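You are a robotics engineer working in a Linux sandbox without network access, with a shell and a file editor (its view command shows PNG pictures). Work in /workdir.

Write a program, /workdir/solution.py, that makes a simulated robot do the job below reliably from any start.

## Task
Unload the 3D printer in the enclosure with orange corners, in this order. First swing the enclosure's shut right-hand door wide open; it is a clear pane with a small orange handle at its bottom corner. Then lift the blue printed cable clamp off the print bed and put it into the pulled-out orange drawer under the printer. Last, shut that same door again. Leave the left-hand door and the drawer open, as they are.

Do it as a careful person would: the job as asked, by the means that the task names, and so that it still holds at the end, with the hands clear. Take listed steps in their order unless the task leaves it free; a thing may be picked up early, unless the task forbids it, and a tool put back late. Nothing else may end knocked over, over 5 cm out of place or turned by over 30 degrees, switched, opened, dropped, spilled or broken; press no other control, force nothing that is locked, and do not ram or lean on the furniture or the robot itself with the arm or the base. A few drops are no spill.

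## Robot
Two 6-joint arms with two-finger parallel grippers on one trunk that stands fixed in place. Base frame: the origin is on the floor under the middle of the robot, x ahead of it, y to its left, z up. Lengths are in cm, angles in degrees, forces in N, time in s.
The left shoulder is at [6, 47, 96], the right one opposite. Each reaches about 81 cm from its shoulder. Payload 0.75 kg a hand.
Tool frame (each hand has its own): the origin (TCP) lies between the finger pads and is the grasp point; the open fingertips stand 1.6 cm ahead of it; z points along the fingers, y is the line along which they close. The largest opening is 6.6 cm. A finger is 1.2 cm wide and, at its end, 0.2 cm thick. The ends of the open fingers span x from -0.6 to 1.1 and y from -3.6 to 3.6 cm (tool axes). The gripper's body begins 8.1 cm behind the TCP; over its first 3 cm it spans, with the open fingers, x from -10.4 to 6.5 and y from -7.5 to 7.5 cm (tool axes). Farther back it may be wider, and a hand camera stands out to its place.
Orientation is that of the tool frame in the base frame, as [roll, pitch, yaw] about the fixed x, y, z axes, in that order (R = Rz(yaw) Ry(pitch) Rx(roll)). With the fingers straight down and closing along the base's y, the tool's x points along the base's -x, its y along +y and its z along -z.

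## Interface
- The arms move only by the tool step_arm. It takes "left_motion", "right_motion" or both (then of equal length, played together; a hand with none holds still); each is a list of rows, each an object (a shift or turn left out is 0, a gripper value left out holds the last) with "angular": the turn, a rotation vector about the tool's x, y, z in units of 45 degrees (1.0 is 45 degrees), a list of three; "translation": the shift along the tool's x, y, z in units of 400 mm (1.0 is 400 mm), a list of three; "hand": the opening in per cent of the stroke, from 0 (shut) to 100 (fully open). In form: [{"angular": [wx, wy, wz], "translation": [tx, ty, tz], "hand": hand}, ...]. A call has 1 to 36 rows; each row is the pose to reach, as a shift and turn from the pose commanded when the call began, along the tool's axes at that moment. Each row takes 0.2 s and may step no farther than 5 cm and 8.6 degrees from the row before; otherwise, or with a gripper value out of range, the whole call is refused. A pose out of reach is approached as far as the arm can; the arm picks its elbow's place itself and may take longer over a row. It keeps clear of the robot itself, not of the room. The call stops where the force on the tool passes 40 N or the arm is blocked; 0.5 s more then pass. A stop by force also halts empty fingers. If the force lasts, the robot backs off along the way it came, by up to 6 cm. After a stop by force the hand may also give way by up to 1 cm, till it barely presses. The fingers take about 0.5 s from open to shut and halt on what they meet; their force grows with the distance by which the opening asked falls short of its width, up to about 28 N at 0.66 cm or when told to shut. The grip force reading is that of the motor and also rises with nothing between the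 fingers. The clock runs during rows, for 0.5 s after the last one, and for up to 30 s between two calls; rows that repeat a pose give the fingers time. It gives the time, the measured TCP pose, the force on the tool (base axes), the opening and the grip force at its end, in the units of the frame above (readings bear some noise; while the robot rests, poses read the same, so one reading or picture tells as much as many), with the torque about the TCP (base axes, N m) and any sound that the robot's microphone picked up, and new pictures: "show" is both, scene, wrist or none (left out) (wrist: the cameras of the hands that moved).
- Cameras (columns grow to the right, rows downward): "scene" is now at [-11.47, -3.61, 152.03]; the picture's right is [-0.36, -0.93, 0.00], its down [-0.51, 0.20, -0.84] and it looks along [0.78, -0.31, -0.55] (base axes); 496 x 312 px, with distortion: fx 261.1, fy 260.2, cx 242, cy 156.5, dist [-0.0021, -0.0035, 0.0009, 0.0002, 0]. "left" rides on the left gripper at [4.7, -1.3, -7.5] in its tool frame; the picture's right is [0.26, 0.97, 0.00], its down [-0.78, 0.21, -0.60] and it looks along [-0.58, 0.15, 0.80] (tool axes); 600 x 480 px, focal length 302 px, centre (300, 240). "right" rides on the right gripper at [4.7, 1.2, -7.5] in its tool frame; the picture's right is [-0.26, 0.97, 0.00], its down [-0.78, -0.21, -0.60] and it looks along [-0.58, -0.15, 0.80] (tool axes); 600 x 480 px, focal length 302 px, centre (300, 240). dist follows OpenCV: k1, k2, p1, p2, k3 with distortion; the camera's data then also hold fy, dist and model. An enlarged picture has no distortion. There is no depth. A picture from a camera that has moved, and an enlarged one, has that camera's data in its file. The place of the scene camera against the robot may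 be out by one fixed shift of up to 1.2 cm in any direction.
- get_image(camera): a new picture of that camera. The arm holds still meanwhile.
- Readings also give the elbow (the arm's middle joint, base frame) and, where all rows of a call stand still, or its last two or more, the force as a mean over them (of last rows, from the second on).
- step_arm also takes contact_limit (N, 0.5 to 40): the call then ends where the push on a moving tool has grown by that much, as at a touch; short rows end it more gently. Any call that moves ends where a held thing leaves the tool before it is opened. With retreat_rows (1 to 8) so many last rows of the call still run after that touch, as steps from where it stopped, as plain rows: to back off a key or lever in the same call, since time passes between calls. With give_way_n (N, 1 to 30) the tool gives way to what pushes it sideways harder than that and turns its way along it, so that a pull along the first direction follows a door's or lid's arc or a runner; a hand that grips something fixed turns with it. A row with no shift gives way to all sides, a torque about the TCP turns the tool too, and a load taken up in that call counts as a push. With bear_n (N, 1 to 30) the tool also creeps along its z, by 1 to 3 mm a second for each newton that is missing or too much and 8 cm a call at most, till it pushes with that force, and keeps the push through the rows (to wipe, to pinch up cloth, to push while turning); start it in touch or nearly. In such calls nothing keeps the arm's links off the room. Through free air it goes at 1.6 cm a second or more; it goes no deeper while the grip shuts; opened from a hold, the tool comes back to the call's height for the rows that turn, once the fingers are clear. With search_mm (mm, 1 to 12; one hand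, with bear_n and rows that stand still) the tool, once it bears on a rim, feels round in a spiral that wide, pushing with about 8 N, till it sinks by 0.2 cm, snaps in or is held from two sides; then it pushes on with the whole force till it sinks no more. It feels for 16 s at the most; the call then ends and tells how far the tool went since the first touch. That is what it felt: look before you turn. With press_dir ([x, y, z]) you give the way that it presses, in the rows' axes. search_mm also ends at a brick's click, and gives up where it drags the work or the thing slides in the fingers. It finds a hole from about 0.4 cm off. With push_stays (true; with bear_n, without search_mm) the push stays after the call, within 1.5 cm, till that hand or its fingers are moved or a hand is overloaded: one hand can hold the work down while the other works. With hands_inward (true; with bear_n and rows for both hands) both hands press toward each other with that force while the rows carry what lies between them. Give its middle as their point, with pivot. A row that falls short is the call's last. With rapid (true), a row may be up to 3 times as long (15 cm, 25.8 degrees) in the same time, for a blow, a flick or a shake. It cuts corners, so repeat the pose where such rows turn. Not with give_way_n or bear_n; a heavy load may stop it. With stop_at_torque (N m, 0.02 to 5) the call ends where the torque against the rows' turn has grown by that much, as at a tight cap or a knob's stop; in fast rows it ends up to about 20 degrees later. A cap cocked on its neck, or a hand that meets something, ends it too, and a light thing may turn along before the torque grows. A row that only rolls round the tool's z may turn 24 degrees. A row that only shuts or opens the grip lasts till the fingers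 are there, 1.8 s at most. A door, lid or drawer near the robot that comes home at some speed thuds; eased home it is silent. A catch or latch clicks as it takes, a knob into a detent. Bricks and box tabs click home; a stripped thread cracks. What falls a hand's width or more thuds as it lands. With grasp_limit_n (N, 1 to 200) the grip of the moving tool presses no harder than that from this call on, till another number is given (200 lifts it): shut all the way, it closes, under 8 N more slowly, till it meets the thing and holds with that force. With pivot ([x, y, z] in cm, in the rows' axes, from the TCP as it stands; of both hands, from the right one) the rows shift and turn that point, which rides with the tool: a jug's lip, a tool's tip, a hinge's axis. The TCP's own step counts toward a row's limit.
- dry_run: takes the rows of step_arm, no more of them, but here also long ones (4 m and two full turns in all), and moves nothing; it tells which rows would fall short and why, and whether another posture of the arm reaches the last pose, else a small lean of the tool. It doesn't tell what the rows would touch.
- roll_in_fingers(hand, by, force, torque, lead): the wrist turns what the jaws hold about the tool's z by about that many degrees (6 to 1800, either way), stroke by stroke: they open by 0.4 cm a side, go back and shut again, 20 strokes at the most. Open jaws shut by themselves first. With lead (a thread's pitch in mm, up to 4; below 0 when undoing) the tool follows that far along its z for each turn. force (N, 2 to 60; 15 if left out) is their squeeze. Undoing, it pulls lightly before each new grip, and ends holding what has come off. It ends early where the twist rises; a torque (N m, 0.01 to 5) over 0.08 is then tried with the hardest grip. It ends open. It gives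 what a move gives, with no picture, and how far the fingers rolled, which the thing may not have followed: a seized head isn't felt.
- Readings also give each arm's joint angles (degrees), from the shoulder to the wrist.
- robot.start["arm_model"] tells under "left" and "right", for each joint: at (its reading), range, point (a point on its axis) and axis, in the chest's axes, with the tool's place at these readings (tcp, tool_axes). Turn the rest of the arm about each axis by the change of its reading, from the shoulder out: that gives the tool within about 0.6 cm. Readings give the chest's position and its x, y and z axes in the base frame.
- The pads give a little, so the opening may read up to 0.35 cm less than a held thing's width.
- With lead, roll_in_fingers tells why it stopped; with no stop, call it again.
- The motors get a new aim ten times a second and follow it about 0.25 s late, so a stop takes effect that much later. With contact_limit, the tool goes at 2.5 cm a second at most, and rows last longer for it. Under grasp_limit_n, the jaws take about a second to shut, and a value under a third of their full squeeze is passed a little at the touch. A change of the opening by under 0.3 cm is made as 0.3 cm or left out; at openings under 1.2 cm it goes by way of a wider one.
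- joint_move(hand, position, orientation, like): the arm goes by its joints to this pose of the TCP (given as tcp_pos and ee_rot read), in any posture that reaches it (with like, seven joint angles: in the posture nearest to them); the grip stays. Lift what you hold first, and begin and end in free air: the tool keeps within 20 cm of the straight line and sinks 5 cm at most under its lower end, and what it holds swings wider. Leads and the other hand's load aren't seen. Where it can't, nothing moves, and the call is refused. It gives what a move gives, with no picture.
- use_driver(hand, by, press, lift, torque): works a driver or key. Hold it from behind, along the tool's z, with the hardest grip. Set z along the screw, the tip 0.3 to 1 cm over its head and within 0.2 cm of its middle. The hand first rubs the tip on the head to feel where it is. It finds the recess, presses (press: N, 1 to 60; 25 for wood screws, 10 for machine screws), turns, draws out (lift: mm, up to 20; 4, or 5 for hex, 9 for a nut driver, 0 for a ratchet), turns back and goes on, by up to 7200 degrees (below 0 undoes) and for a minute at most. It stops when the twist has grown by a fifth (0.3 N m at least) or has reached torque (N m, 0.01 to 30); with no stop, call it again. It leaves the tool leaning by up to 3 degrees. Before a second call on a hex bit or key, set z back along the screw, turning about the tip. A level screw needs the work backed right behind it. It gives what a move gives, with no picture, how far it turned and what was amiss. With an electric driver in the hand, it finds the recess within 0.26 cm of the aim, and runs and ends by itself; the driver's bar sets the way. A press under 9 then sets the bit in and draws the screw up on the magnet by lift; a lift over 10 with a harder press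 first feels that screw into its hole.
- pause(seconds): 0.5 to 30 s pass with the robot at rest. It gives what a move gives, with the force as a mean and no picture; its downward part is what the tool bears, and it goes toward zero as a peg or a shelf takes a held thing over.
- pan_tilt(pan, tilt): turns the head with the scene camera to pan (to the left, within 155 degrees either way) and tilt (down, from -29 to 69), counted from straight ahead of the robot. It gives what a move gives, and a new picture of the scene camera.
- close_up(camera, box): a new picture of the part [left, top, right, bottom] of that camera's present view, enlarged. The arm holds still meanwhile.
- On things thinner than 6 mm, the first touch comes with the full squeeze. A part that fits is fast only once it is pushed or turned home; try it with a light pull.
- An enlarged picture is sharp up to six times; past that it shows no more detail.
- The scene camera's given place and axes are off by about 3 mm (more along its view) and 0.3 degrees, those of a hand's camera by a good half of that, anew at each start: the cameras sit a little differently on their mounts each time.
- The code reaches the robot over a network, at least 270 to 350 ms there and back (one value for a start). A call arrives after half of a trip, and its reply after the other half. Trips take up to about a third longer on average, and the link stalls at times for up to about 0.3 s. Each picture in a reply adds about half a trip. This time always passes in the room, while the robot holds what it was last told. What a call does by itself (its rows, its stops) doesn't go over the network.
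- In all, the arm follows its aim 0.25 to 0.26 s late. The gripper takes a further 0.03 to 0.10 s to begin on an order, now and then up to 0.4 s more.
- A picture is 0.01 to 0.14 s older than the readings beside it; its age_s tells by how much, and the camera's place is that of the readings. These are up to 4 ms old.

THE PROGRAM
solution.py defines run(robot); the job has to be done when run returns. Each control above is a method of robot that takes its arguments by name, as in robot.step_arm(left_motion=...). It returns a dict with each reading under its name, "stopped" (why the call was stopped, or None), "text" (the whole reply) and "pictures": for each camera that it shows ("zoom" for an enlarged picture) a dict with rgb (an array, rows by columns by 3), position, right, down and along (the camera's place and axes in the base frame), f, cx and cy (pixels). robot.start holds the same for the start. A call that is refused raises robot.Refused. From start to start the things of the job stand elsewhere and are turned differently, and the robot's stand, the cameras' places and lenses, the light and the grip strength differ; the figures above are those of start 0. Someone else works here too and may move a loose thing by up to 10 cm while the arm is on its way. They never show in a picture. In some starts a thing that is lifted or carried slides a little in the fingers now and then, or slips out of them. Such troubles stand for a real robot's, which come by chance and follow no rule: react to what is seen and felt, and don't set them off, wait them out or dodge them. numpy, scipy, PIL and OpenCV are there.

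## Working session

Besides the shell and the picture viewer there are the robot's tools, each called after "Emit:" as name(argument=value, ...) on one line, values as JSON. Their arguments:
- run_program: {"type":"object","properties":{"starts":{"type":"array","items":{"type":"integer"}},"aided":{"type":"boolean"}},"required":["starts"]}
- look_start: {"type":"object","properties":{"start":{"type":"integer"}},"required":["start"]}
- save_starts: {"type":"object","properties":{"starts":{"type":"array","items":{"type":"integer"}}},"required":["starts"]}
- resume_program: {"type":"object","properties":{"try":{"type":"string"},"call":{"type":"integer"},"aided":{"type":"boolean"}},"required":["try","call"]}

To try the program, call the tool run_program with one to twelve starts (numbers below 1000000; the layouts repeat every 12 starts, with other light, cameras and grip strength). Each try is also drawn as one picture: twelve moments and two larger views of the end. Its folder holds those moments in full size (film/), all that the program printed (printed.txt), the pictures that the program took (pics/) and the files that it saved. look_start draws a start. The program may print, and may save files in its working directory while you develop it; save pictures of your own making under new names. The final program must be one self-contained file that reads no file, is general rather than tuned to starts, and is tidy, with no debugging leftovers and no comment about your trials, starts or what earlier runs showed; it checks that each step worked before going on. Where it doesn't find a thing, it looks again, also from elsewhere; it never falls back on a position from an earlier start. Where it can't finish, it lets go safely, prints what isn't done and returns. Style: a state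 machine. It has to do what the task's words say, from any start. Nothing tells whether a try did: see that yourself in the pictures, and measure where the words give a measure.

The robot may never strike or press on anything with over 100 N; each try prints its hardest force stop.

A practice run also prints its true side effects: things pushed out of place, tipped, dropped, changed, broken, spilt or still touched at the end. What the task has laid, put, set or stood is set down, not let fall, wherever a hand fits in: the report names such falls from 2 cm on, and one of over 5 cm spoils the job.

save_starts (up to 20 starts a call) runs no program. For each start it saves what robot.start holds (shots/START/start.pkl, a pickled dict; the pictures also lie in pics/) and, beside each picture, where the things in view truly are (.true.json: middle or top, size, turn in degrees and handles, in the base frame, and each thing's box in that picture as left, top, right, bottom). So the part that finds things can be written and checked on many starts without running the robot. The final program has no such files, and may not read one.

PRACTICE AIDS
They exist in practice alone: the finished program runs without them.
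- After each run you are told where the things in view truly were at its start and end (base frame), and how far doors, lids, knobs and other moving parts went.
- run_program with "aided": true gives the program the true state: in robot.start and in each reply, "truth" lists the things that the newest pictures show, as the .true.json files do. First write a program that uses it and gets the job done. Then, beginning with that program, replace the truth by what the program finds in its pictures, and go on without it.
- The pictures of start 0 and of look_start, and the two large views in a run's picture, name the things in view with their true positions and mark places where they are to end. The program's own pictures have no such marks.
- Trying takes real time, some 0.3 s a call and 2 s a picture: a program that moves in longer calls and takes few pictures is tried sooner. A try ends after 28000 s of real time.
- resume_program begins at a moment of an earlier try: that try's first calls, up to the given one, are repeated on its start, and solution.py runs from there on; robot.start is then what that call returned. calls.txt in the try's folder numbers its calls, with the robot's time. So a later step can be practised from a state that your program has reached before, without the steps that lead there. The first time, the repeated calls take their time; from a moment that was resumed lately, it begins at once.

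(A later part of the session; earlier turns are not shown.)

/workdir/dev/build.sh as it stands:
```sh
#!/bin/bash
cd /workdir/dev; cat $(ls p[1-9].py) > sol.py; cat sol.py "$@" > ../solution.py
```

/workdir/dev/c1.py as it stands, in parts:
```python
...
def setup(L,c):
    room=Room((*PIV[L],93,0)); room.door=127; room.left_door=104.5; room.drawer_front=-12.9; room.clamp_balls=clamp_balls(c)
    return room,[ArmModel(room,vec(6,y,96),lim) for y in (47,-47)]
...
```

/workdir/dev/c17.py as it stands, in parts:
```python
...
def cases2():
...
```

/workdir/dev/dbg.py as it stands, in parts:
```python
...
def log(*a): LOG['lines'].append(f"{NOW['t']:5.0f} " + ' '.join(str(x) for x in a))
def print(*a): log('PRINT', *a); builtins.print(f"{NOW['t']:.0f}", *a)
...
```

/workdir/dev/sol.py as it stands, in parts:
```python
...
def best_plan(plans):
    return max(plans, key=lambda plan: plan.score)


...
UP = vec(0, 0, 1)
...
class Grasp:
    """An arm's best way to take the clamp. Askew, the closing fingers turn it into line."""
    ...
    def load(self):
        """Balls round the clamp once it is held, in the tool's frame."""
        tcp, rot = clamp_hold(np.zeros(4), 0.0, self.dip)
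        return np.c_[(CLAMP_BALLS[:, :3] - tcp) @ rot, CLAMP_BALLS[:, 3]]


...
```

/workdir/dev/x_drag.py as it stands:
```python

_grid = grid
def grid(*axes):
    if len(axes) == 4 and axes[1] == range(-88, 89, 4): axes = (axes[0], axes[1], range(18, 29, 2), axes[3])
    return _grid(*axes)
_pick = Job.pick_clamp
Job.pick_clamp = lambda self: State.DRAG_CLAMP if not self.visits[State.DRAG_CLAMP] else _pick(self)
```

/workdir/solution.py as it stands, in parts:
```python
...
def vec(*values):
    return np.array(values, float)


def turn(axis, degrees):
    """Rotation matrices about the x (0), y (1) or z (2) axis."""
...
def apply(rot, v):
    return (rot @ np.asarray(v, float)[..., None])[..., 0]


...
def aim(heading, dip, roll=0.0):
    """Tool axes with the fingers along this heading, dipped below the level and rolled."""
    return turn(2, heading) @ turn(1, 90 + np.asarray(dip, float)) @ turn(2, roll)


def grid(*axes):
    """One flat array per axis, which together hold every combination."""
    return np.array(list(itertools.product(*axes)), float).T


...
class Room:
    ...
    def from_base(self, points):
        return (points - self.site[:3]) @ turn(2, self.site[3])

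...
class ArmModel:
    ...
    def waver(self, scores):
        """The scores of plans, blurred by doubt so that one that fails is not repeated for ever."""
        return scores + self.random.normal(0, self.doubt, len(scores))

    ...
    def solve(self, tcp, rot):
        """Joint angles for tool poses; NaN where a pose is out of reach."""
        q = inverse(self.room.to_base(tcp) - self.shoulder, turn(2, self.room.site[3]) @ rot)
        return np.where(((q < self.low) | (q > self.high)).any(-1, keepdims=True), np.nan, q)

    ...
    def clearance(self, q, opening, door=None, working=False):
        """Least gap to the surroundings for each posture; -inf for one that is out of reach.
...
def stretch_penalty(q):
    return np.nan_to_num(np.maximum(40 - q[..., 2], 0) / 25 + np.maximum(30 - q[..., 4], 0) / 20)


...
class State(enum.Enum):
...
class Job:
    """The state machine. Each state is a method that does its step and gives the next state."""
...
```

```bash
cd /workdir/dev; mkdir -p bak4; cp p?.py bak4/; cat > x_post.py <<'E'

class Drag:
    def __init__(self, arm, clamp):
        flip, side, heading, dip, roll = grid((0, 180), (-1, 1), range(-60, 61, 4), range(14, 41, 2), range(-30, 31, 15))
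        homeward = (arm.room.from_base(arm.shoulder) - clamp[:3]) * vec(1, 1, 0)
        goal = clamp[:3] + 8.5 * homeward / np.linalg.norm(homeward)
        self.arm, self.goal = arm, np.clip(goal[:2], (7, 10), (26, 29))
        self.flip, self.side = flip, side
        self.rot = aim(heading, dip, roll)
        way = [self.pose(clamp, 0, 2.0), self.pose(clamp, 0), self.pose(clamp, 1)]
        q = np.array([arm.solve(*pose) for pose in way])
        gaps = arm.clearance(q, 0.0, working=True).min(0)
        scores = arm.waver(np.minimum(gaps, 1.8) + np.minimum(gaps, 0.6) + (dip - np.abs(roll)) / 60 - stretch_penalty(q[1]))
        scores[gaps < 0] = -np.inf
        best = scores.argmax()
        self.score, self.flip, self.side, self.rot = (values[best] for values in (scores, flip, side, self.rot))
        self.opening, self.press = 0.0, 2.0
        log('  post', arm.hand, self.score, gaps[best], flip[best], side[best], heading[best], dip[best], roll[best])
    def pose(self, clamp, drawn, lift=0.0):
        start = clamp[:3] + apply(turn(2, clamp[3] + self.flip), np.stack([0 * self.side - 2.6, 0.88 * self.side, 0 * self.side], -1))
        tip = start + drawn * (vec(*self.goal, clamp[2]) - start)
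        tip[..., 2] += 1.83 + lift
        return tip - apply(self.rot, vec(1.1, 0, 1.3)), self.rot
E
./build.sh dbg.py x_resume.py x_post.py; python -c "import ast;ast.parse(open('../solution.py').read())"
```

```text
(no output)
```

Emit:
resume_program(try="061_start368", call=65, aided=true)

```text
start 368: the program ran to its end; ended at 238 s after 34 calls; force stops 0; side effects: none; picture: runs/062_start368/film.png
truly, at the start (base frame, cm): orange enclosure right door middle [44.4, -13.9, 114.6], turned to 0.0 degrees (shut 0.0, open 130.0); blue cable clamp middle [58.7, -0.5, 100.5], turned 58.0 degrees; orange tool drawer middle [40.3, -12.4, 84.0], slid to 13.0 (shut 0.0, open 16.0); orange enclosure left door middle [34.1, 22.4, 114.6], turned to 105.0 degrees (shut 0.0, open 130.0); orange enclosure printer start key middle [48.6, -8.8, 97.4], slid to -0.0 (shut 0.0, open 0.2); orange enclosure power button middle [44.0, 22.7, 97.9], slid to -0.0 (shut 0.0, open 0.3); hex key middle [36.0, -12.2, 83.3], turned -86.0 degrees; stubby screwdriver middle [42.5, -12.2, 84.7], turned -95.0 degrees; black enclosure left door middle [39.3, -56.1, 123.0], turned to 99.0 degrees (shut 0.0, open 130.0); orange enclosure printer dial middle [47.7, 3.4, 96.9], turned to -50.0 degrees (shut -50.0, open 50.0); textured steel sheet middle [60.2, -5.1, 99.5], turned -90.0 degrees; orange enclosure print bed middle [61.0, -5.1, 98.9], slid to -15.0 (shut -15.0, open 5.0); black enclosure power button middle [48.6, -55.0, 102.6], slid to -0.0 (shut 0.0, open 0.3); pink nozzle label middle [51.4, -52.4, 136.6], turned -90.0 degrees; filament feed tube middle [70.3, -20.2, 129.8]; orange enclosure print head middle [70.8, -12.8, 125.2], slid to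 7.8 (shut -11.0, open 11.0)
truly, at the end (base frame, cm): orange enclosure right door middle [36.2, -31.4, 114.6], turned to 129.5 degrees (shut 0.0, open 130.0); blue cable clamp middle [68.0, 5.1, 100.5], turned 96.0 degrees; orange tool drawer middle [40.3, -12.4, 84.0], slid to 13.0 (shut 0.0, open 16.0); black enclosure left door middle [39.3, -56.1, 123.0], turned to 99.0 degrees (shut 0.0, open 130.0); orange enclosure left door middle [34.1, 22.4, 114.6], turned to 105.0 degrees (shut 0.0, open 130.0); black enclosure power button middle [48.6, -55.0, 102.6], slid to -0.0 (shut 0.0, open 0.3); orange enclosure power button middle [44.0, 22.7, 97.9], slid to -0.0 (shut 0.0, open 0.3); black enclosure printer dial middle [51.8, -74.8, 101.4], turned to -50.0 degrees (shut -50.0, open 50.0); print spatula middle [52.3, -51.1, 85.2], turned -90.0 degrees
truly, parts that move: orange enclosure right door turns from 0 (shut) to 130 (open) degrees: 0 at the start, 0 to 129.5 on the way, 129.5 at the end; orange tool drawer slides from 0 (shut) to 160 (open) mm: 130 at the start, 130 to 130 on the way, 130 at the end; orange enclosure left door turns from 0 (shut) to 130 (open) degrees: 105 at the start, 105 to 105 on the way, 105 at the end; orange enclosure printer start key slides from 0 (shut) to 2 (open) mm: -0 at the start, -0 to -0 on the way, -0 at the end; orange enclosure power button slides from 0 (shut) to 3 (open) mm: -0 at the start, -0 to -0 on the way, -0 at the end; black enclosure left door turns from 0 (shut) to 130 (open) degrees: 99 at the start, 99 to 99 on the way, 99 at the end; orange enclosure printer dial turns from -50 (shut) to 50 (open) degrees: -50 at the start, -50 to -50 on the way, -50 at the end; orange enclosure print bed slides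 from -150 (shut) to 50 (open) mm: -150 at the start, -150 to -150 on the way, -150 at the end
207 Setback in DRAG_CLAMP: neither hand can get at the clamp
207 Setback in DRAG_CLAMP: neither hand can get at the clamp
207 Setback in DRAG_CLAMP: neither hand can get at the clamp
207 Setback in DRAG_CLAMP: neither hand can get at the clamp
207 Setback in DRAG_CLAMP: neither hand can get at the clamp
207 Setback in DRAG_CLAMP: neither hand can get at the clamp
207 Not done: stowing the clamp, shutting the door
```

```bash
cd /workdir/runs; head -60 062_start368/log.txt | cut -c1-220; cd ../dev; cat > c18.py <<'E'
from c17 import *
room,arms=setup(8,vec(23.6,29.7,6.5,6)); c=vec(23.6,29.7,6.5,6)
arm=arms[1]
px,py,head,dip,roll=grid((-2.7,2.7),(-.88,.88),range(-60,61,4),range(10,41,2),range(-40,41,10))
tip=c[:3]+np.c_[px,py,0*px+1.83]@turn(2,c[3]).T
rot=aim(head,dip,roll)
for lift in (0,1,2):
    q=arm.solve(tip+lift*UP-apply(rot,vec(1.1,0,1.3)),rot)
    g=arm.clearance(q,0.0,working=True); k=np.argsort(-g)[:5]
    print(lift,np.c_[g[k],px[k],py[k],head[k],dip[k],roll[k],q[k,2]])
E
python c18.py
```

```text
  204 == SURVEY 
  204   fit 0 [-0.14 -0.06 -0.26 -0.   -0.01 -0.01] 55 0.64
  207   setting 1 104.3
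  207   fit 2 [-0.15 -0.08 -0.05  0.01 -0.06 -0.03] 142 0.76
  207   setting 3 104.41
  207   setting 4 -12.78
  207   setting 5 129.04
  207   fit 6 [ 0.   -0.    0.01  0.    0.    0.5 ] 30 0.62
  207   door 129.5 
  207 == FIND_CLAMP 
  207   sightings 7 [array([22.98, 29.85,  6.5 ])]
  207   fit 8 [ 0.38 -0.05  0.   -0.    0.   -2.16] 38 0.34
  207   clamp [22.98 29.85  6.5  10.  ] -> [23.36 29.81  6.5   7.84] overlap 0.66 -> 0.74 
  207   setting 9 -12.78
  207 == PICK_CLAMP 
  207   grasp left score -inf skew -48 dip 20
  207   grasp right score -inf skew -48 dip 20
  207 == DRAG_CLAMP 
  207   post left -inf -4.789778137207032 0.0 -1.0 -60.0 14.0 -30.0
  207   post right -inf -inf 0.0 -1.0 -60.0 14.0 -30.0
  207 PRINT Setback in DRAG_CLAMP: neither hand can get at the clamp
  207 == RECOVER 
  207   grip 6.6 -> 6.56 
  207   setting 10 129.04
  207   fit 11 [ 0.   -0.    0.01  0.    0.    0.51] 30 0.62
  207   door 129.5 
  207 == FIND_CLAMP 
  207   sightings 12 [array([22.99, 29.85,  6.5 ])]
  207   fit 13 [ 0.57 -0.03  0.   -0.    0.   -2.11] 43 0.39
  207   clamp [22.99 29.85  6.5  10.  ] -> [23.56 29.83  6.5   7.89] overlap 0.66 -> 0.74 
  207   setting 14 -12.78
  207 == PICK_CLAMP 
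  207   grasp left score -inf skew -48 dip 20
  207   grasp right score -inf skew -48 dip 20
  207 == DRAG_CLAMP 
  207   post left -inf -4.792086029052735 0.0 -1.0 -60.0 14.0 -30.0
  207   post right -inf -inf 0.0 -1.0 -60.0 14.0 -30.0
  207 PRINT Setback in DRAG_CLAMP: neither hand can get at the clamp
  207 == RECOVER 
  207   grip 6.6 -> 6.56 
  207   setting 15 129.04
  207   fit 16 [ 0.   -0.    0.01  0.    0.    0.51] 29 0.6
  207   door 129.5 
  207 == FIND_CLAMP 
  207   sightings 17 [array([23.  , 29.86,  6.5 ])]
  207   fit 18 [ 0.48 -0.05  0.   -0.    0.01 -2.14] 36 0.33
  207   clamp [23.   29.86  6.5  10.  ] -> [23.48 29.82  6.5   7.86] overlap 0.66 -> 0.74 
  207   setting 19 -12.78
  207 == PICK_CLAMP 
  207   grasp left score -inf skew -48 dip 20
  207   grasp right score -inf skew -48 dip 20
  207 == DRAG_CLAMP 
  207   post left -inf -4.791147613525391 0.0 -1.0 -60.0 14.0 -30.0
  207   post right -inf -inf 0.0 -1.0 -60.0 14.0 -30.0
  207 PRINT Setback in DRAG_CLAMP: neither hand can get at the clamp
  207 == RECOVER 
  207   grip 6.6 -> 6.56 
  207   setting 20 129.04
  207   fit 21 [ 0.   -0.    0.01  0.    0.    0.49] 30 0.62
  207   door 129.5 
0 [[ 0.9 -2.7 -0.9 32.  20.  30.  22.1]
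 [ 0.6 -2.7 -0.9 28.  18.  30.  24.4]
 [ 0.6 -2.7 -0.9 32.  18.  30.  28.5]
 [ 0.5 -2.7 -0.9 36.  20.  30.  24.8]
 [ 0.5 -2.7 -0.9 36.  18.  30.  30.4]]
1 [[ 1.2 -2.7 -0.9 28.  16.  30.  26.9]
 [ 1.2 -2.7 -0.9 32.  18.  30.  25.4]
 [ 1.1 -2.7 -0.9 32.  16.  30.  30.5]
 [ 1.1 -2.7 -0.9 32.  18.  20.  24.2]
 [ 0.9 -2.7  0.9 36.  14.  30.  23.9]]
2 [[ 1.9 -2.7 -0.9 24.  14.  30.  22.5]
 [ 1.8 -2.7 -0.9 28.  16.  30.  23.4]
 [ 1.8 -2.7 -0.9 28.  14.  30.  28.8]
 [ 1.5 -2.7  0.9 32.  12.  30.  22.6]
 [ 1.5 -2.7 -0.9 24.  12.  30.  27.7]]
```

```bash
cd /workdir/dev; cat > c19.py <<'E'
from c17 import *
def plan(arm,c,kind,steeper,stroke,hover):
    if kind=='post': flip,side,head,dip,roll=grid((0,180),(-1,1),range(-60,61,4),range(12,41,2),range(-30,31,15)); px,h,off,opening=2.6,1.83,1.3,0.0
    elif kind=='groove': flip,side,head,dip,roll=grid((0,180),(0,),range(-60,61,4),range(12,41,2),range(-30,31,15)); px,h,off,opening=2.6,1.4,1.6,0.0
    home=(arm.room.from_base(arm.shoulder)-c[:3])*vec(1,1,0); home/=np.linalg.norm(home)
    tip=c[:3]+apply(turn(2,c[3]+flip),np.c_[0*side-px,.88*side,0*side+h])
    way=[(tip+hover*UP,aim(head,dip,roll)),(tip,aim(head,dip,roll)),(tip+stroke/2*home,aim(head,dip+steeper/2,roll)),(tip+stroke*home,aim(head,dip+steeper,roll))]
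    q=np.array([arm.solve(t-apply(r,vec(1.1,0,off)),r) for t,r in way])
    g=arm.clearance(q,opening,working=True).min(0); return g.max()
V=[('post',0,8.5,2),('post',16,8.5,2),('post',16,8.5,1),('post',10,5,1),('groove',16,8.5,2),('groove',10,5,1.4)]
def three(x):
    L,c=x; room,arms=setup(L,c)
    if np.isfinite(best_plan(Grasp(a,c) for a in arms).score) or np.isfinite(best_plan(Drag(a,c) for a in arms).score): return None
    return L,c,[max(plan(a,c,*v) for a in arms) for v in V]
if __name__=='__main__':
    R=[o for o in Pool(2).map(three,cases2()) if o]; pickle.dump([(L,c) for L,c,_ in R],open('../tmp/far.pkl','wb'))
    for L,c,g in R: print('%2d'%L,c,np.array(g))
    print((np.array([g for *_,g in R])>=0).sum(0),len(R))
E
time python c19.py
```

```text
 0 [ 16.8  22.    6.5 -15. ] [0.3 0.3 0.4 0.4 0.3 0.3]
 0 [ 15.9  18.2   6.5 -15. ] [1.4 1.7 1.7 2.1 1.5 1.5]
 0 [ 17.7  24.8   6.5 -15. ] [0.2 0.2 0.3 0.3 0.2 0.3]
 0 [ 16.6  19.7   6.5 -15. ] [0.4 0.7 1.1 1.1 0.4 0.4]
 0 [ 17.7  24.3   6.5 -15. ] [0.2 0.2 0.2 0.2 0.2 0.2]
 0 [ 16.9  18.4   6.5 -15. ] [1.1 1.4 1.4 1.4 0.8 0.8]
 0 [ 16.2  18.4   6.5 -15. ] [1.4 1.5 1.6 1.8 1.1 1.1]
 0 [ 16.6  22.5   6.5 -15. ] [0.6 0.6 0.6 0.6 0.6 0.6]
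 0 [ 16.5  22.4   6.5 -15. ] [0.6 0.6 0.6 0.6 0.6 0.6]
 0 [ 15.6  19.1   6.5 -15. ] [1.6 1.8 1.8 1.8 1.3 1.5]
 2 [15.7 27.2  6.5 -4. ] [0.2 0.6 0.9 0.9 0.2 0.2]
 2 [ 18.4  27.3   6.5 -18. ] [-1.1 -1.1 -1.1 -1.1 -1.2 -1.2]
 2 [15.3 27.9  6.5 -4. ] [0.3 0.6 0.6 0.6 0.4 0.4]
 2 [ 15.2  28.9   6.5 -18. ] [0.4 0.3 0.3 0.5 0.3 0.4]
 2 [17.4 23.5  6.5 -4. ] [1.3 1.3 1.3 1.3 0.9 1. ]
 5 [ 17.   26.5   6.5 -19. ] [-0.5 -0.1  0.2  0.2 -0.5 -0.5]
 5 [ 15.9  28.9   6.5 -19. ] [0.2 0.2 0.2 0.2 0.1 0.1]
 6 [19.4 13.6  6.5 24. ] [ 0.2  0.2  0.2  0.7 -0.1  0.5]
 6 [19.2 22.3  6.5 24. ] [0.5 0.4 0.4 0.3 0.2 0.2]
 6 [18.4 15.   6.5 24. ] [0.7 0.6 0.6 1.  0.3 0.7]
 8 [ 23.7  25.9   6.5 148. ] [1.  0.9 0.9 0.9 0.6 0.6]
 8 [ 25.2  25.6   6.5 178. ] [0.6 0.6 0.8 0.7 0.6 0.6]
 8 [23.6 29.7  6.5  6. ] [-0.1  0.2  0.6  0.6 -0.1  0.2]
 2 [ 16.7  28.4   6.5 162.9] [-0.3 -0.3 -0.3 -0.3 -0.3 -0.3]
[20 21 22 22 19 21] 24
real	0m33.400s
user	0m56.797s
sys	0m2.929s
```

```bash
cd /workdir/dev; cat > x_post.py <<'E'

class Drag:
    def __init__(self, arm, clamp):
        flip, side, heading, dip, roll = grid((0, 180), (-1, 1), range(-60, 61, 4), range(12, 41, 2), range(-30, 31, 15))
        homeward = (arm.room.from_base(arm.shoulder) - clamp[:3]) * vec(1, 1, 0)
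        goal = clamp[:3] + 8.5 * homeward / np.linalg.norm(homeward)
        self.arm, self.goal = arm, np.clip(goal[:2], (7, 10), (26, 29))
        self.flip, self.side, self.heading, self.dip, self.roll = flip, side, heading, dip, roll
        way = [self.pose(clamp, 0, 1.2), self.pose(clamp, 0), self.pose(clamp, .5), self.pose(clamp, 1)]
        q = np.array([arm.solve(*pose) for pose in way])
        gaps = arm.clearance(q, 0.0, working=True).min(0)
        scores = arm.waver(np.minimum(gaps, 1.8) + np.minimum(gaps, 0.6) + (dip - np.abs(roll)) / 60 - stretch_penalty(q[1]))
        scores[gaps < 0] = -np.inf
        best = scores.argmax()
        self.score, self.flip, self.side, self.heading, self.dip, self.roll = (values[best] for values in (scores, flip, side, heading, dip, roll))
        self.opening, self.press = 0.0, 2.0
        log('  post', arm.hand, self.score, gaps[best], flip[best], side[best], heading[best], dip[best], roll[best])
    def pose(self, clamp, drawn, lift=0.0):
        start = clamp[:3] + apply(turn(2, clamp[3] + self.flip), np.stack([0 * self.side - 2.6, 0.88 * self.side, 0 * self.side], -1))
        tip = start + drawn * (vec(*self.goal, clamp[2]) - start)
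        tip[..., 2] += 1.83 + lift
        rot = aim(self.heading, self.dip + 16 * drawn, self.roll)
        return tip - apply(rot, vec(1.1, 0, 1.3)), rot
E
./build.sh dbg.py x_resume.py x_post.py; python -c "import ast;ast.parse(open('../solution.py').read())"
```

```text
(no output)
```

Emit:
resume_program(try="061_start368", call=65, aided=true)

```text
start 368: the program ran to its end; ended at 557 s after 99 calls; force stops 0; side effects: none; picture: runs/063_start368/film.png
truly, at the start (base frame, cm): orange enclosure right door middle [44.4, -13.9, 114.6], turned to 0.0 degrees (shut 0.0, open 130.0); blue cable clamp middle [58.7, -0.5, 100.5], turned 58.0 degrees; orange tool drawer middle [40.3, -12.4, 84.0], slid to 13.0 (shut 0.0, open 16.0); orange enclosure left door middle [34.1, 22.4, 114.6], turned to 105.0 degrees (shut 0.0, open 130.0); orange enclosure printer start key middle [48.6, -8.8, 97.4], slid to -0.0 (shut 0.0, open 0.2); orange enclosure power button middle [44.0, 22.7, 97.9], slid to -0.0 (shut 0.0, open 0.3); hex key middle [36.0, -12.2, 83.3], turned -86.0 degrees; stubby screwdriver middle [42.5, -12.2, 84.7], turned -95.0 degrees; black enclosure left door middle [39.3, -56.1, 123.0], turned to 99.0 degrees (shut 0.0, open 130.0); orange enclosure printer dial middle [47.7, 3.4, 96.9], turned to -50.0 degrees (shut -50.0, open 50.0); textured steel sheet middle [60.2, -5.1, 99.5], turned -90.0 degrees; orange enclosure print bed middle [61.0, -5.1, 98.9], slid to -15.0 (shut -15.0, open 5.0); black enclosure power button middle [48.6, -55.0, 102.6], slid to -0.0 (shut 0.0, open 0.3); pink nozzle label middle [51.4, -52.4, 136.6], turned -90.0 degrees; filament feed tube middle [70.3, -20.2, 129.8]; orange enclosure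 print head middle [70.8, -12.8, 125.2], slid to 7.8 (shut -11.0, open 11.0)
truly, at the end (base frame, cm): orange enclosure right door middle [36.2, -31.5, 114.6], turned to 130.0 degrees (shut 0.0, open 130.0); blue cable clamp middle [68.4, 5.1, 100.5], turned 92.0 degrees; orange tool drawer middle [40.3, -12.4, 84.0], slid to 13.0 (shut 0.0, open 16.0); black enclosure left door middle [39.3, -56.1, 123.0], turned to 99.0 degrees (shut 0.0, open 130.0); orange enclosure left door middle [34.1, 22.4, 114.6], turned to 105.0 degrees (shut 0.0, open 130.0); black enclosure power button middle [48.6, -55.0, 102.6], slid to -0.0 (shut 0.0, open 0.3); orange enclosure power button middle [44.0, 22.7, 97.9], slid to -0.0 (shut 0.0, open 0.3); black enclosure printer dial middle [51.8, -74.8, 101.4], turned to -50.0 degrees (shut -50.0, open 50.0); print spatula middle [52.3, -51.1, 85.2], turned -90.0 degrees; yellow pliers middle [60.0, -51.4, 92.1], turned -90.0 degrees
truly, parts that move: orange enclosure right door turns from 0 (shut) to 130 (open) degrees: 0 at the start, 0 to 130 on the way, 130 at the end; orange tool drawer slides from 0 (shut) to 160 (open) mm: 130 at the start, 130 to 130 on the way, 130 at the end; orange enclosure left door turns from 0 (shut) to 130 (open) degrees: 105 at the start, 105 to 105 on the way, 105 at the end; orange enclosure printer start key slides from 0 (shut) to 2 (open) mm: -0 at the start, -0 to -0 on the way, -0 at the end; orange enclosure power button slides from 0 (shut) to 3 (open) mm: -0 at the start, -0 to -0 on the way, -0 at the end; black enclosure left door turns from 0 (shut) to 130 (open) degrees: 99 at the start, 99 to 99 on the way, 99 at the end; orange enclosure printer dial turns from -50 (shut) to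 50 (open) degrees: -50 at the start, -50 to -50 on the way, -50 at the end; orange enclosure print bed slides from -150 (shut) to 50 (open) mm: -150 at the start, -150 to -150 on the way, -150 at the end
288 Setback in DRAG_CLAMP: the right arm has not got where it was sent
365 Setback in FIND_CLAMP: the right arm has come to the end of its reach
557 Not done: stowing the clamp, shutting the door
```

```bash
cd /workdir/runs; grep -v "fit \|setting\|sightings" 063_start368/log.txt | cut -c1-210 | head -120
```

```text
  204 == SURVEY 
  207   door 129.5 
  207 == FIND_CLAMP 
  207   clamp [22.94 29.83  6.5  10.  ] -> [23.57 29.83  6.5   7.9 ] overlap 0.62 -> 0.69 
  207 == PICK_CLAMP 
  207   grasp left score -inf skew -48 dip 20
  207   grasp right score -inf skew -48 dip 20
  207 == DRAG_CLAMP 
  207   post left -inf -4.913422393798828 0.0 -1.0 -60.0 12.0 -30.0
  207   post right -0.2607534875679064 0.42974090576171875 0.0 -1.0 40.0 18.0 30.0
  207   route 14 len 163 gap 2.3 cpu 3.6
  229   r p=[-7.6  15.98  9.73] miss=[ 0.4  -0.02 -0.27] e=95 up=1 trim=[-0.4   0.02  0.27] F=[ -6. -13.  -2.] w=6.56 
  229   calib site [ 44.33 -24.88  92.87   0.04] off [-0.01  0.22  0.1   0.27 -0.02 -0.98] mount [ 0.01 -0.02  0.06  0.01  0.   -0.01] chi 1.0
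  232   grip 0.0 -> 0.0 
  232   route 9 len 83 gap 0.8 cpu 0.2
  237   r p=[20.8  27.57 11.47] miss=[ 0.05  0.   -0.67] e=24 up=1 trim=[-0.46  0.02  0.94] F=[-21. -18.  -2.] w=0.0 
  237   clamp [23.57 29.83  6.5   7.9 ] -> [23.34 29.89  6.12  5.27] overlap 0.47 -> 0.72  TRUE clamp [23.6 29.7  7.5] yaw 186 tilt 0 door 130.0
  240   r p=[20.54 27.82 10.41] miss=[ 0.07  0.07 -0.04] e=27 up=0 trim=[-0.56 -0.    0.95] F=[30. 25.  2.] w=0.0 
  244   r p=[20.22 27.67  9.2 ] miss=[-0.24 -0.08  1.95] e=37 up=0 trim=[-0.56 -0.    0.95] F=[24. 21.  5.] w=0.0 T
  244   grip 0 -> 0.0 
  250   r p=[16.52 23.82  7.72] miss=[-0.48  0.24  0.25] e=48 up=0 trim=[-0.56 -0.    0.95] F=[24. 22.  1.] w=0.0 T
  250   grip 0.0 -> 0.0 
  252   r p=[16.67 23.87 12.64] miss=[-0.33  0.29  0.17] e=36 up=1 trim=[-0.24 -0.29  0.78] F=[-27. -20.  -8.] w=0.0 
  252 == FIND_CLAMP  TRUE clamp [23.4 29.7  7.5] yaw 184 tilt 0 door 130.0
  252   route 9 len 239 gap 0.7 cpu 2.3
  268   r p=[-23.6  -22.47  20.19] miss=[ 0.1  -0.36  1.04] e=113 up=1 trim=[-0.33  0.07 -0.27] F=[-6.  2. -8.] w=0.0 
  268   clamp [22.21 29.77  6.5   0.  ] -> [22.18 29.73  6.5   2.34] overlap 0.56 -> 0.60  TRUE clamp [23.4 29.7  7.5] yaw 184 tilt 0 door 130.0
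  268 == PICK_CLAMP  TRUE clamp [23.4 29.7  7.5] yaw 184 tilt 0 door 130.0
  268   grasp left score -inf skew -48 dip 20
  268   grasp right score -inf skew -48 dip 20
  268 == DRAG_CLAMP  TRUE clamp [23.4 29.7  7.5] yaw 184 tilt 0 door 130.0
  268   post left -inf -5.1260816097259525 0.0 -1.0 -60.0 12.0 -30.0
  268   post right 1.2983852744186484 1.2790704727172852 0.0 -1.0 32.0 22.0 30.0
  268   grip 0.0 -> 0.0 
  268   route 10 len 234 gap 2.5 cpu 2.2
  284   r p=[19.28 27.83 11.13] miss=[ 0.15  0.06 -1.05] e=24 up=1 trim=[-0.49  0.01  0.78] F=[3. 5. 5.] w=0.0 
  284   clamp [22.18 29.73  6.5   2.34] -> [22.61 29.68  6.49  3.9 ] overlap 0.60 -> 0.68  TRUE clamp [23.4 29.7  7.5] yaw 184 tilt 0 door 130.0
  286   r p=[19.48 27.76  9.85] miss=[-0.17  0.04 -1.04] e=24 up=1 trim=[-0.32 -0.03  1.8 ] F=[4. 6. 5.] w=0.0 
  288   r p=[19.24 27.39 15.15] miss=[-0.4  -0.32  4.26] e=13 up=0 trim=[0. 0. 0.] F=[-4. -5.  3.] w=0.0 
  288 PRINT Setback in DRAG_CLAMP: the right arm has not got where it was sent
  288 == RECOVER  TRUE clamp [23.4 29.7  7.5] yaw 184 tilt 0 door 130.0
  290   grip 1.5 -> 1.51 
  290   door 129.6  TRUE clamp [23.4 29.7  7.5] yaw 184 tilt 0 door 130.0
  290   route 29 len 263 gap 2.2 cpu 6.2
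  319   r p=[-23.59 -21.78  18.62] miss=[ 0.11  0.33 -0.53] e=116 up=0 trim=[-0.12 -0.33  0.52] F=[ 8. -2.  6.] w=1.51 
  319   door 129.9  TRUE clamp [23.4 29.7  7.5] yaw 184 tilt 0 door 130.0
  319 == FIND_CLAMP  TRUE clamp [23.4 29.7  7.5] yaw 184 tilt 0 door 130.0
  319   clamp [22.25 29.77  6.5   0.  ] -> [22.17 29.72  6.5   2.41] overlap 0.57 -> 0.60  TRUE clamp [23.4 29.7  7.5] yaw 184 tilt 0 door 130.0
  319 == PICK_CLAMP  TRUE clamp [23.4 29.7  7.5] yaw 184 tilt 0 door 130.0
  319   grasp left score -inf skew -48 dip 20
  319   grasp right score -inf skew -48 dip 20
  319 == DRAG_CLAMP  TRUE clamp [23.4 29.7  7.5] yaw 184 tilt 0 door 130.0
  319   post left -inf -5.137142324447632 0.0 -1.0 -60.0 12.0 -30.0
  319   post right 1.4261822171376248 1.4052553176879883 0.0 -1.0 36.0 24.0 30.0
  325   grip 0.0 -> 0.0 
  325   route 15 len 230 gap 2.0 cpu 3.1
  342   r p=[19.38 27.27 11.15] miss=[ 0.38 -0.29 -0.97] e=23 up=1 trim=[-0.5  -0.04  1.49] F=[-19. -18.  -3.] w=0.0 
  342   clamp [22.17 29.72  6.5   2.41] -> [22.65 29.64  6.49  3.79] overlap 0.58 -> 0.69  TRUE clamp [23.4 29.7  7.5] yaw 184 tilt 0 door 130.0
  345   r p=[19.64 27.61  9.92] miss=[ 0.07  0.14 -0.92] e=17 up=1 trim=[-0.57 -0.18  1.8 ] F=[2. 2. 4.] w=0.0 
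  348   r p=[19.51 27.38 11.24] miss=[-0.06 -0.1   0.4 ] e=19 up=0 trim=[-0.53 -0.09  1.69] F=[18. 19. -0.] w=0.0 
  352   r p=[19.73 27.58  8.11] miss=[-0.06 -0.1   0.39] e=28 up=0 trim=[-0.53 -0.09  1.69] F=[25. 25.  1.] w=0.0 T
  352   grip 0 -> 0.0 
  359   r p=[15.47 23.52  7.93] miss=[-0.26 -0.01  0.05] e=41 up=0 trim=[-0.53 -0.09  1.69] F=[25. 23.  2.] w=0.0 T
  359   grip 0.0 -> 0.0 
  362   r p=[15.71 23.54 13.07] miss=[-0.01  0.02  0.18] e=18 up=1 trim=[-0.52 -0.1   1.51] F=[-15. -13.  -4.] w=0.0 
  362 == FIND_CLAMP  TRUE clamp [23.5 29.8  7.5] yaw 183 tilt 0 door 130.0
  362   route 17 len 247 gap 1.5 cpu 1.6
  365   r p=[11.77 25.8  11.28] miss=[35.48 47.91 -7.87] e=16 up=1 trim=[0. 0. 0.] F=[-6. -6. -3.] w=0.0 
  365 PRINT Setback in FIND_CLAMP: the right arm has come to the end of its reach
  365 == RECOVER  TRUE clamp [23.5 29.8  7.5] yaw 183 tilt 0 door 130.0
  367   grip 1.5 -> 1.51 
  367   door 130.0  TRUE clamp [23.5 29.8  7.5] yaw 183 tilt 0 door 130.0
  367   route 12 len 201 gap 1.6 cpu 3.5
  385   r p=[-23.84 -22.19  19.2 ] miss=[-0.13 -0.08  0.06] e=115 up=1 trim=[ 0.13  0.08 -0.06] F=[-5.  2. -9.] w=1.51 
  385   door 129.9  TRUE clamp [23.5 29.8  7.5] yaw 183 tilt 0 door 130.0
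  385 == FIND_CLAMP  TRUE clamp [23.5 29.8  7.5] yaw 183 tilt 0 door 130.0
  385   clamp [22.78 29.98  6.5   0.  ] -> [23.32 29.9   6.5   1.51] overlap 0.61 -> 0.68  TRUE clamp [23.5 29.8  7.5] yaw 183 tilt 0 door 130.0
  385 == PICK_CLAMP  TRUE clamp [23.5 29.8  7.5] yaw 183 tilt 0 door 130.0
  385   grasp left score -inf skew -48 dip 20
  385   grasp right score -inf skew -48 dip 20
  385 == DRAG_CLAMP  TRUE clamp [23.5 29.8  7.5] yaw 183 tilt 0 door 130.0
  385   post left -inf -4.883467102050782 0.0 -1.0 -60.0 12.0 -30.0
  385   post right 0.6326005889425235 0.9338184356689454 0.0 -1.0 36.0 20.0 30.0
  391   grip 0.0 -> 0.0 
  391   route 15 len 210 gap 1.8 cpu 6.4
  411   r p=[19.79 28.24 11.42] miss=[-0.27  0.51 -0.65] e=22 up=0 trim=[ 0.4  -0.43  0.59] F=[16. 16. -3.] w=0.0 
  411   clamp [23.32 29.9   6.5   1.51] -> [23.25 29.95  6.17  1.34] overlap 0.54 -> 0.72  TRUE clamp [23.5 29.8  7.5] yaw 183 tilt 0 door 130.0
  414   r p=[20.45 27.9  10.05] miss=[ 0.18 -0.13 -0.48] e=23 up=1 trim=[ 0.21 -0.29  1.08] F=[3. 3. 6.] w=0.0 
  416   r p=[20.22 28.12 11.16] miss=[-0.05  0.08  0.63] e=20 up=0 trim=[ 0.23 -0.4   0.88] F=[18. 18.  0.] w=0.0 
  418   r p=[20.24 28.09 10.47] miss=[-0.03  0.06 -0.06] e=22 up=0 trim=[ 0.26 -0.46  0.95] F=[21. 21.  0.] w=0.0 
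  422   r p=[20.18 28.05  9.26] miss=[-0.09  0.02  1.93] e=31 up=0 trim=[ 0.26 -0.46  0.95] F=[20. 20.  5.] w=0.0 T
  422   grip 0 -> 0.0 
  428   r p=[16.79 23.55  7.76] miss=[ 0.05 -0.14  0.23] e=45 up=0 trim=[ 0.26 -0.46  0.95] F=[23. 21.  2.] w=0.0 T
  428   grip 0.0 -> 0.0 
  431   r p=[16.75 23.56 12.88] miss=[ 0.   -0.13  0.35] e=32 up=1 trim=[ 0.26 -0.32  0.6 ] F=[-23. -20.  -8.] w=0.0 
  431 == FIND_CLAMP  TRUE clamp [23.7 29.6  7.5] yaw 186 tilt 0 door 130.0
  431   route 13 len 193 gap 1.1 cpu 5.2
  448   r p=[-23.34 -22.58  19.68] miss=[ 0.36 -0.47  0.54] e=113 up=0 trim=[-0.1   0.15  0.07] F=[ 4.  3. -7.] w=0.0 
  448   clamp [22.9  29.73  6.5  10.  ] -> [23.49 29.71  6.5   7.96] overlap 0.61 -> 0.69  TRUE clamp [23.7 29.6  7.5] yaw 186 tilt 0 door 130.0
  448 == PICK_CLAMP  TRUE clamp [23.7 29.6  7.5] yaw 186 tilt 0 door 130.0
  448   grasp left score -inf skew -48 dip 20
  448   grasp right score -inf skew -48 dip 20
  448 == DRAG_CLAMP  TRUE clamp [23.7 29.6  7.5] yaw 186 tilt 0 door 130.0
  448   post left -inf -4.857029724121094 0.0 -1.0 -60.0 12.0 -30.0
  448   post right 0.6458293032198101 0.9341407775878907 0.0 -1.0 36.0 20.0 30.0
  448   grip 0.0 -> 0.0 
  448   route 13 len 220 gap 1.5 cpu 0.9
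  465   r p=[20.21 27.73 11.57] miss=[-0.22  0.41 -0.52] e=22 up=1 trim=[ 0.11 -0.26  0.59] F=[-19. -19.  -3.] w=0.0 
  465   clamp [23.49 29.71  6.5   7.96] -> [23.33 29.8   6.25  5.62] overlap 0.53 -> 0.72  TRUE clamp [23.7 29.6  7.5] yaw 186 tilt 0 door 130.0
  468   r p=[20.41 27.69 10.63] miss=[-0.02 -0.    0.02] e=25 up=0 trim=[ 0.13 -0.26  0.58] F=[22. 23.  2.] w=0.0 
  471   r p=[20.49 27.51  9.25] miss=[ 0.06 -0.19  1.83] e=33 up=0 trim=[ 0.13 -0.26  0.58] F=[21. 22.  5.] w=0.0 T
  471   grip 0 -> 0.0 
  477   r p=[16.76 23.52  7.74] miss=[-0.14 -0.    0.13] e=45 up=0 trim=[ 0.13 -0.26  0.58] F=[22. 22.  2.] w=0.0 T
  477   grip 0.0 -> 0.0 
  480   r p=[16.89 23.49 12.51] miss=[-0.02 -0.03 -0.1 ] e=32 up=1 trim=[ 0.19 -0.28  0.69] F=[-23. -19.  -8.] w=0.0 
  480 == FIND_CLAMP  TRUE clamp [23.8 29.6  7.5] yaw 183 tilt 0 door 130.0
  480   route 14 len 191 gap 1.1 cpu 5.0
  496   r p=[-23.48 -22.68  20.01] miss=[ 0.23 -0.57  0.87] e=113 up=1 trim=[-0.03  0.29 -0.18] F=[-8.  3. -7.] w=0.0 
  496   clamp [22.65 29.74  6.5   0.  ] -> [22.56 29.61  6.5   1.57] overlap 0.59 -> 0.60  TRUE clamp [23.8 29.6  7.5] yaw 183 tilt 0 door 130.0
  496 == PICK_CLAMP  TRUE clamp [23.8 29.6  7.5] yaw 183 tilt 0 door 130.0
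```

```bash
cd /workdir/dev; cat > c20.py <<'E'
from c17 import *
def plan(arm,c,px,h,opening,steeper,stroke,hover,maxskew):
    flip,side,skew,dip,roll=grid((0,180),(-1,1),range(-maxskew,maxskew+1,4),range(12,41,2),range(-30,31,15)); head=c[3]+flip+skew
    home=(arm.room.from_base(arm.shoulder)-c[:3])*vec(1,1,0); home/=np.linalg.norm(home)
    tip=c[:3]+apply(turn(2,c[3]+flip),np.c_[0*side-px,.88*side,0*side+h])
    way=[(tip+hover*UP,aim(head,dip,roll)),(tip,aim(head,dip,roll)),(tip+stroke/2*home,aim(head,dip+steeper/2,roll)),(tip+stroke*home,aim(head,dip+steeper,roll))]
    q=np.array([arm.solve(t-apply(r,vec(1.1,0,1.6)),r) for t,r in way])
    g=arm.clearance(q,opening,working=True).min(0); k=g.argmax(); return g[k],skew[k],dip[k],roll[k],side[k]
V=[(2.4,1.2,2.0,0,8.5,2.5,28),(2.4,1.2,2.0,10,5,1.4,28),(2.4,1.2,2.0,10,5,1.4,44),(2.4,1.2,2.0,10,5,1.4,60)]
def three(x):
    L,c=x; room,arms=setup(L,c)
    return L,c,[max(plan(a,c,*v) for a in arms) for v in V]
if __name__=='__main__':
    R=Pool(2).map(three,pickle.load(open('../tmp/far.pkl','rb')))
    for L,c,g in R: print('%2d'%L,c,np.array(g)[:,0],np.array(g[-1]))
    print((np.array([g for *_,g in R])[:,:,0]>=0).sum(0),len(R))
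E
time python c20.py; cat x_drag.py | head -3; grep -n "drag\|Drag" c1[23].py | head
```

```text
 0 [ 16.8  22.    6.5 -15. ] [0.  0.1 0.1 0.1] [  0.1   0.   20.  -30.    1. ]
 0 [ 15.9  18.2   6.5 -15. ] [0.4 0.7 1.6 1.6] [ 1.6 40.  26.  30.  -1. ]
 0 [ 17.7  24.8   6.5 -15. ] [0.1 0.1 0.1 0.1] [  0.1   0.   20.  -30.   -1. ]
 0 [ 16.6  19.7   6.5 -15. ] [-0.1 -0.1  0.6  0.6] [ 0.6 44.  20.  30.  -1. ]
 0 [ 17.7  24.3   6.5 -15. ] [0. 0. 0. 0.] [  0.   4.  20. -30.   1.]
 0 [ 16.9  18.4   6.5 -15. ] [-0.4 -0.2  0.9  1.2] [ 1.2 48.  24.  30.  -1. ]
 0 [ 16.2  18.4   6.5 -15. ] [0.4 0.4 1.3 1.6] [ 1.6 48.  26.  30.  -1. ]
 0 [ 16.6  22.5   6.5 -15. ] [0.4 0.4 0.4 0.4] [  0.4   0.   20.  -30.    1. ]
 0 [ 16.5  22.4   6.5 -15. ] [0.4 0.4 0.4 0.4] [  0.4   0.   20.  -30.    1. ]
 0 [ 15.6  19.1   6.5 -15. ] [0.4 0.4 1.6 1.6] [ 1.6 44.  26.  30.  -1. ]
 2 [15.7 27.2  6.5 -4. ] [0.  0.  0.4 0.4] [ 0.4 40.  20.  30.  -1. ]
 2 [ 18.4  27.3   6.5 -18. ] [-1.2 -1.2 -1.2 -1.2] [ -1.2  12.   12.  -30.   -1. ]
 2 [15.3 27.9  6.5 -4. ] [0.2 0.2 0.4 0.4] [ 0.4 44.  20.  30.  -1. ]
 2 [ 15.2  28.9   6.5 -18. ] [0.4 0.4 0.4 0.4] [  0.4  20.   20.  -30.   -1. ]
 2 [17.4 23.5  6.5 -4. ] [0.4 0.8 1.1 1.1] [ 1.1 32.  24.  30.  -1. ]
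 5 [ 17.   26.5   6.5 -19. ] [-0.5 -0.5 -0.5 -0.3] [-0.3 52.  16.  30.  -1. ]
 5 [ 15.9  28.9   6.5 -19. ] [0. 0. 0. 0.] [  0.  20.  18. -30.  -1.]
 6 [19.4 13.6  6.5 24. ] [-0.5  0.4  0.4  0.4] [  0.4 -12.   20.   30.    1. ]
 6 [19.2 22.3  6.5 24. ] [0.4 0.2 0.2 0.2] [  0.2 -16.   20.  -30.    1. ]
 6 [18.4 15.   6.5 24. ] [-0.   0.8  0.8  0.8] [ 0.8 -4.  24.  30.   1. ]
 8 [ 23.7  25.9   6.5 148. ] [-3.4 -3.4 -1.   0.8] [ 0.8 56.  22.  30.  -1. ]
 8 [ 25.2  25.6   6.5 178. ] [0.4 0.4 0.4 0.4] [ 0.4 24.  22.  30.  -1. ]
 8 [23.6 29.7  6.5  6. ] [-0.3  0.   0.   0. ] [ 0. 24. 18. 30. -1.]
 2 [ 16.7  28.4   6.5 162.9] [-0.3 -0.3 -0.3 -0.3] [ -0.3  16.   18.  -30.   -1. ]
[15 18 20 21] 24

_grid = grid
def grid(*axes):
c12.py:5:    r=best_plan(Drag(a,c) for a in arms); q=np.array([r.arm.solve(*r.pose(c,*k)) for k in ((0,2.5),(0,0),(1,0))]); rot=r.rot
c13.py:8:    r=best_plan(Drag(a,c) for a in arms)
c13.py:9:    if not np.isfinite(r.score): return o+' no drag'
real	0m11.175s
user	0m17.569s
sys	0m1.267s
```

```bash
cd /workdir/dev; cat > x_post.py <<'E'

class Drag:
    def __init__(self, arm, clamp):
        flip, side, skew, dip, roll = grid((0, 180), (-1, 1), range(-44, 45, 4), range(12, 41, 2), range(-30, 31, 15))
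        homeward = (arm.room.from_base(arm.shoulder) - clamp[:3]) * vec(1, 1, 0)
        goal = clamp[:3] + 8.5 * homeward / np.linalg.norm(homeward)
        self.arm, self.goal = arm, np.clip(goal[:2], (7, 10), (26, 29))
        heading = clamp[3] + flip + skew
        self.flip, self.side, self.heading, self.dip, self.roll = flip, side, heading, dip, roll
        way = [self.pose(clamp, 0, 1.4), self.pose(clamp, 0), self.pose(clamp, .5), self.pose(clamp, 1)]
        q = np.array([arm.solve(*pose) for pose in way])
        gaps = arm.clearance(q, 2.0, working=True).min(0)
        scores = arm.waver(np.minimum(gaps, 1.8) + np.minimum(gaps, 0.6) + (dip - np.abs(roll) - np.abs(skew)) / 60 - stretch_penalty(q[1]))
        scores[(gaps < -0.5) | (side * roll > 0)] = -np.inf
        best = scores.argmax()
        self.score, self.flip, self.side, self.heading, self.dip, self.roll = (values[best] for values in (scores, flip, side, heading, dip, roll))
        self.opening, self.press = 2.0, 0.6
        log('  post', arm.hand, self.score, gaps[best], flip[best], side[best], skew[best], dip[best], roll[best])
    def pose(self, clamp, drawn, lift=0.0):
        start = clamp[:3] + apply(turn(2, clamp[3] + self.flip), np.stack([0 * self.side - 2.3, 0.88 * self.side, 0 * self.side], -1))
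        tip = start + drawn * (vec(*self.goal, clamp[2]) - start)
        tip[..., 2] += 1.1 + lift
        rot = aim(self.heading, self.dip + 14 * drawn, self.roll)
        return tip - apply(rot, vec(1.1, 0, 1.6)), rot
Job.MOST_VISITS[State.DRAG_CLAMP] = 3
E
./build.sh dbg.py x_resume.py x_post.py; python -c "import ast;ast.parse(open('../solution.py').read())"
```

```text
(no output)
```

Emit:
resume_program(try="061_start368", call=65, aided=true)

```text
start 368: the program ran to its end; ended at 375 s after 55 calls; force stops 0; side effects: none; picture: runs/064_start368/film.png
truly, at the start (base frame, cm): orange enclosure right door middle [44.4, -13.9, 114.6], turned to 0.0 degrees (shut 0.0, open 130.0); blue cable clamp middle [58.7, -0.5, 100.5], turned 58.0 degrees; orange tool drawer middle [40.3, -12.4, 84.0], slid to 13.0 (shut 0.0, open 16.0); orange enclosure left door middle [34.1, 22.4, 114.6], turned to 105.0 degrees (shut 0.0, open 130.0); orange enclosure printer start key middle [48.6, -8.8, 97.4], slid to -0.0 (shut 0.0, open 0.2); orange enclosure power button middle [44.0, 22.7, 97.9], slid to -0.0 (shut 0.0, open 0.3); hex key middle [36.0, -12.2, 83.3], turned -86.0 degrees; stubby screwdriver middle [42.5, -12.2, 84.7], turned -95.0 degrees; black enclosure left door middle [39.3, -56.1, 123.0], turned to 99.0 degrees (shut 0.0, open 130.0); orange enclosure printer dial middle [47.7, 3.4, 96.9], turned to -50.0 degrees (shut -50.0, open 50.0); textured steel sheet middle [60.2, -5.1, 99.5], turned -90.0 degrees; orange enclosure print bed middle [61.0, -5.1, 98.9], slid to -15.0 (shut -15.0, open 5.0); black enclosure power button middle [48.6, -55.0, 102.6], slid to -0.0 (shut 0.0, open 0.3); pink nozzle label middle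 [51.4, -52.4, 136.6], turned -90.0 degrees; filament feed tube middle [70.3, -20.2, 129.8]; orange enclosure print head middle [70.8, -12.8, 125.2], slid to 7.8 (shut -11.0, open 11.0)
truly, at the end (base frame, cm): orange enclosure right door middle [36.2, -31.4, 114.6], turned to 129.5 degrees (shut 0.0, open 130.0); blue cable clamp middle [68.2, 5.1, 100.5], turned 98.0 degrees; orange tool drawer middle [40.3, -12.4, 84.0], slid to 13.0 (shut 0.0, open 16.0); black enclosure left door middle [39.3, -56.1, 123.0], turned to 99.0 degrees (shut 0.0, open 130.0); orange enclosure left door middle [34.1, 22.4, 114.6], turned to 105.0 degrees (shut 0.0, open 130.0); black enclosure power button middle [48.6, -55.0, 102.6], slid to -0.0 (shut 0.0, open 0.3); orange enclosure power button middle [44.0, 22.7, 97.9], slid to -0.0 (shut 0.0, open 0.3); black enclosure printer dial middle [51.8, -74.8, 101.4], turned to -50.0 degrees (shut -50.0, open 50.0); print spatula middle [52.3, -51.1, 85.2], turned -90.0 degrees
truly, parts that move: orange enclosure right door turns from 0 (shut) to 130 (open) degrees: 0 at the start, 0 to 129.5 on the way, 129.5 at the end; orange tool drawer slides from 0 (shut) to 160 (open) mm: 130 at the start, 130 to 130 on the way, 130 at the end; orange enclosure left door turns from 0 (shut) to 130 (open) degrees: 105 at the start, 105 to 105 on the way, 105 at the end; orange enclosure printer start key slides from 0 (shut) to 2 (open) mm: -0 at the start, -0 to -0 on the way, -0 at the end; orange enclosure power button slides from 0 (shut) to 3 (open) mm: -0 at the start, -0 to -0 on the way, -0 at the end; black enclosure left door turns from 0 (shut) to 130 (open) degrees: 99 at the start, 99 to 99 on the way, 99 at the end; orange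 enclosure printer dial turns from -50 (shut) to 50 (open) degrees: -50 at the start, -50 to -50 on the way, -50 at the end; orange enclosure print bed slides from -150 (shut) to 50 (open) mm: -150 at the start, -150 to -150 on the way, -150 at the end
236 Setback in DRAG_CLAMP: the right arm has come to the end of its reach
374 Not done: stowing the clamp, shutting the door
```

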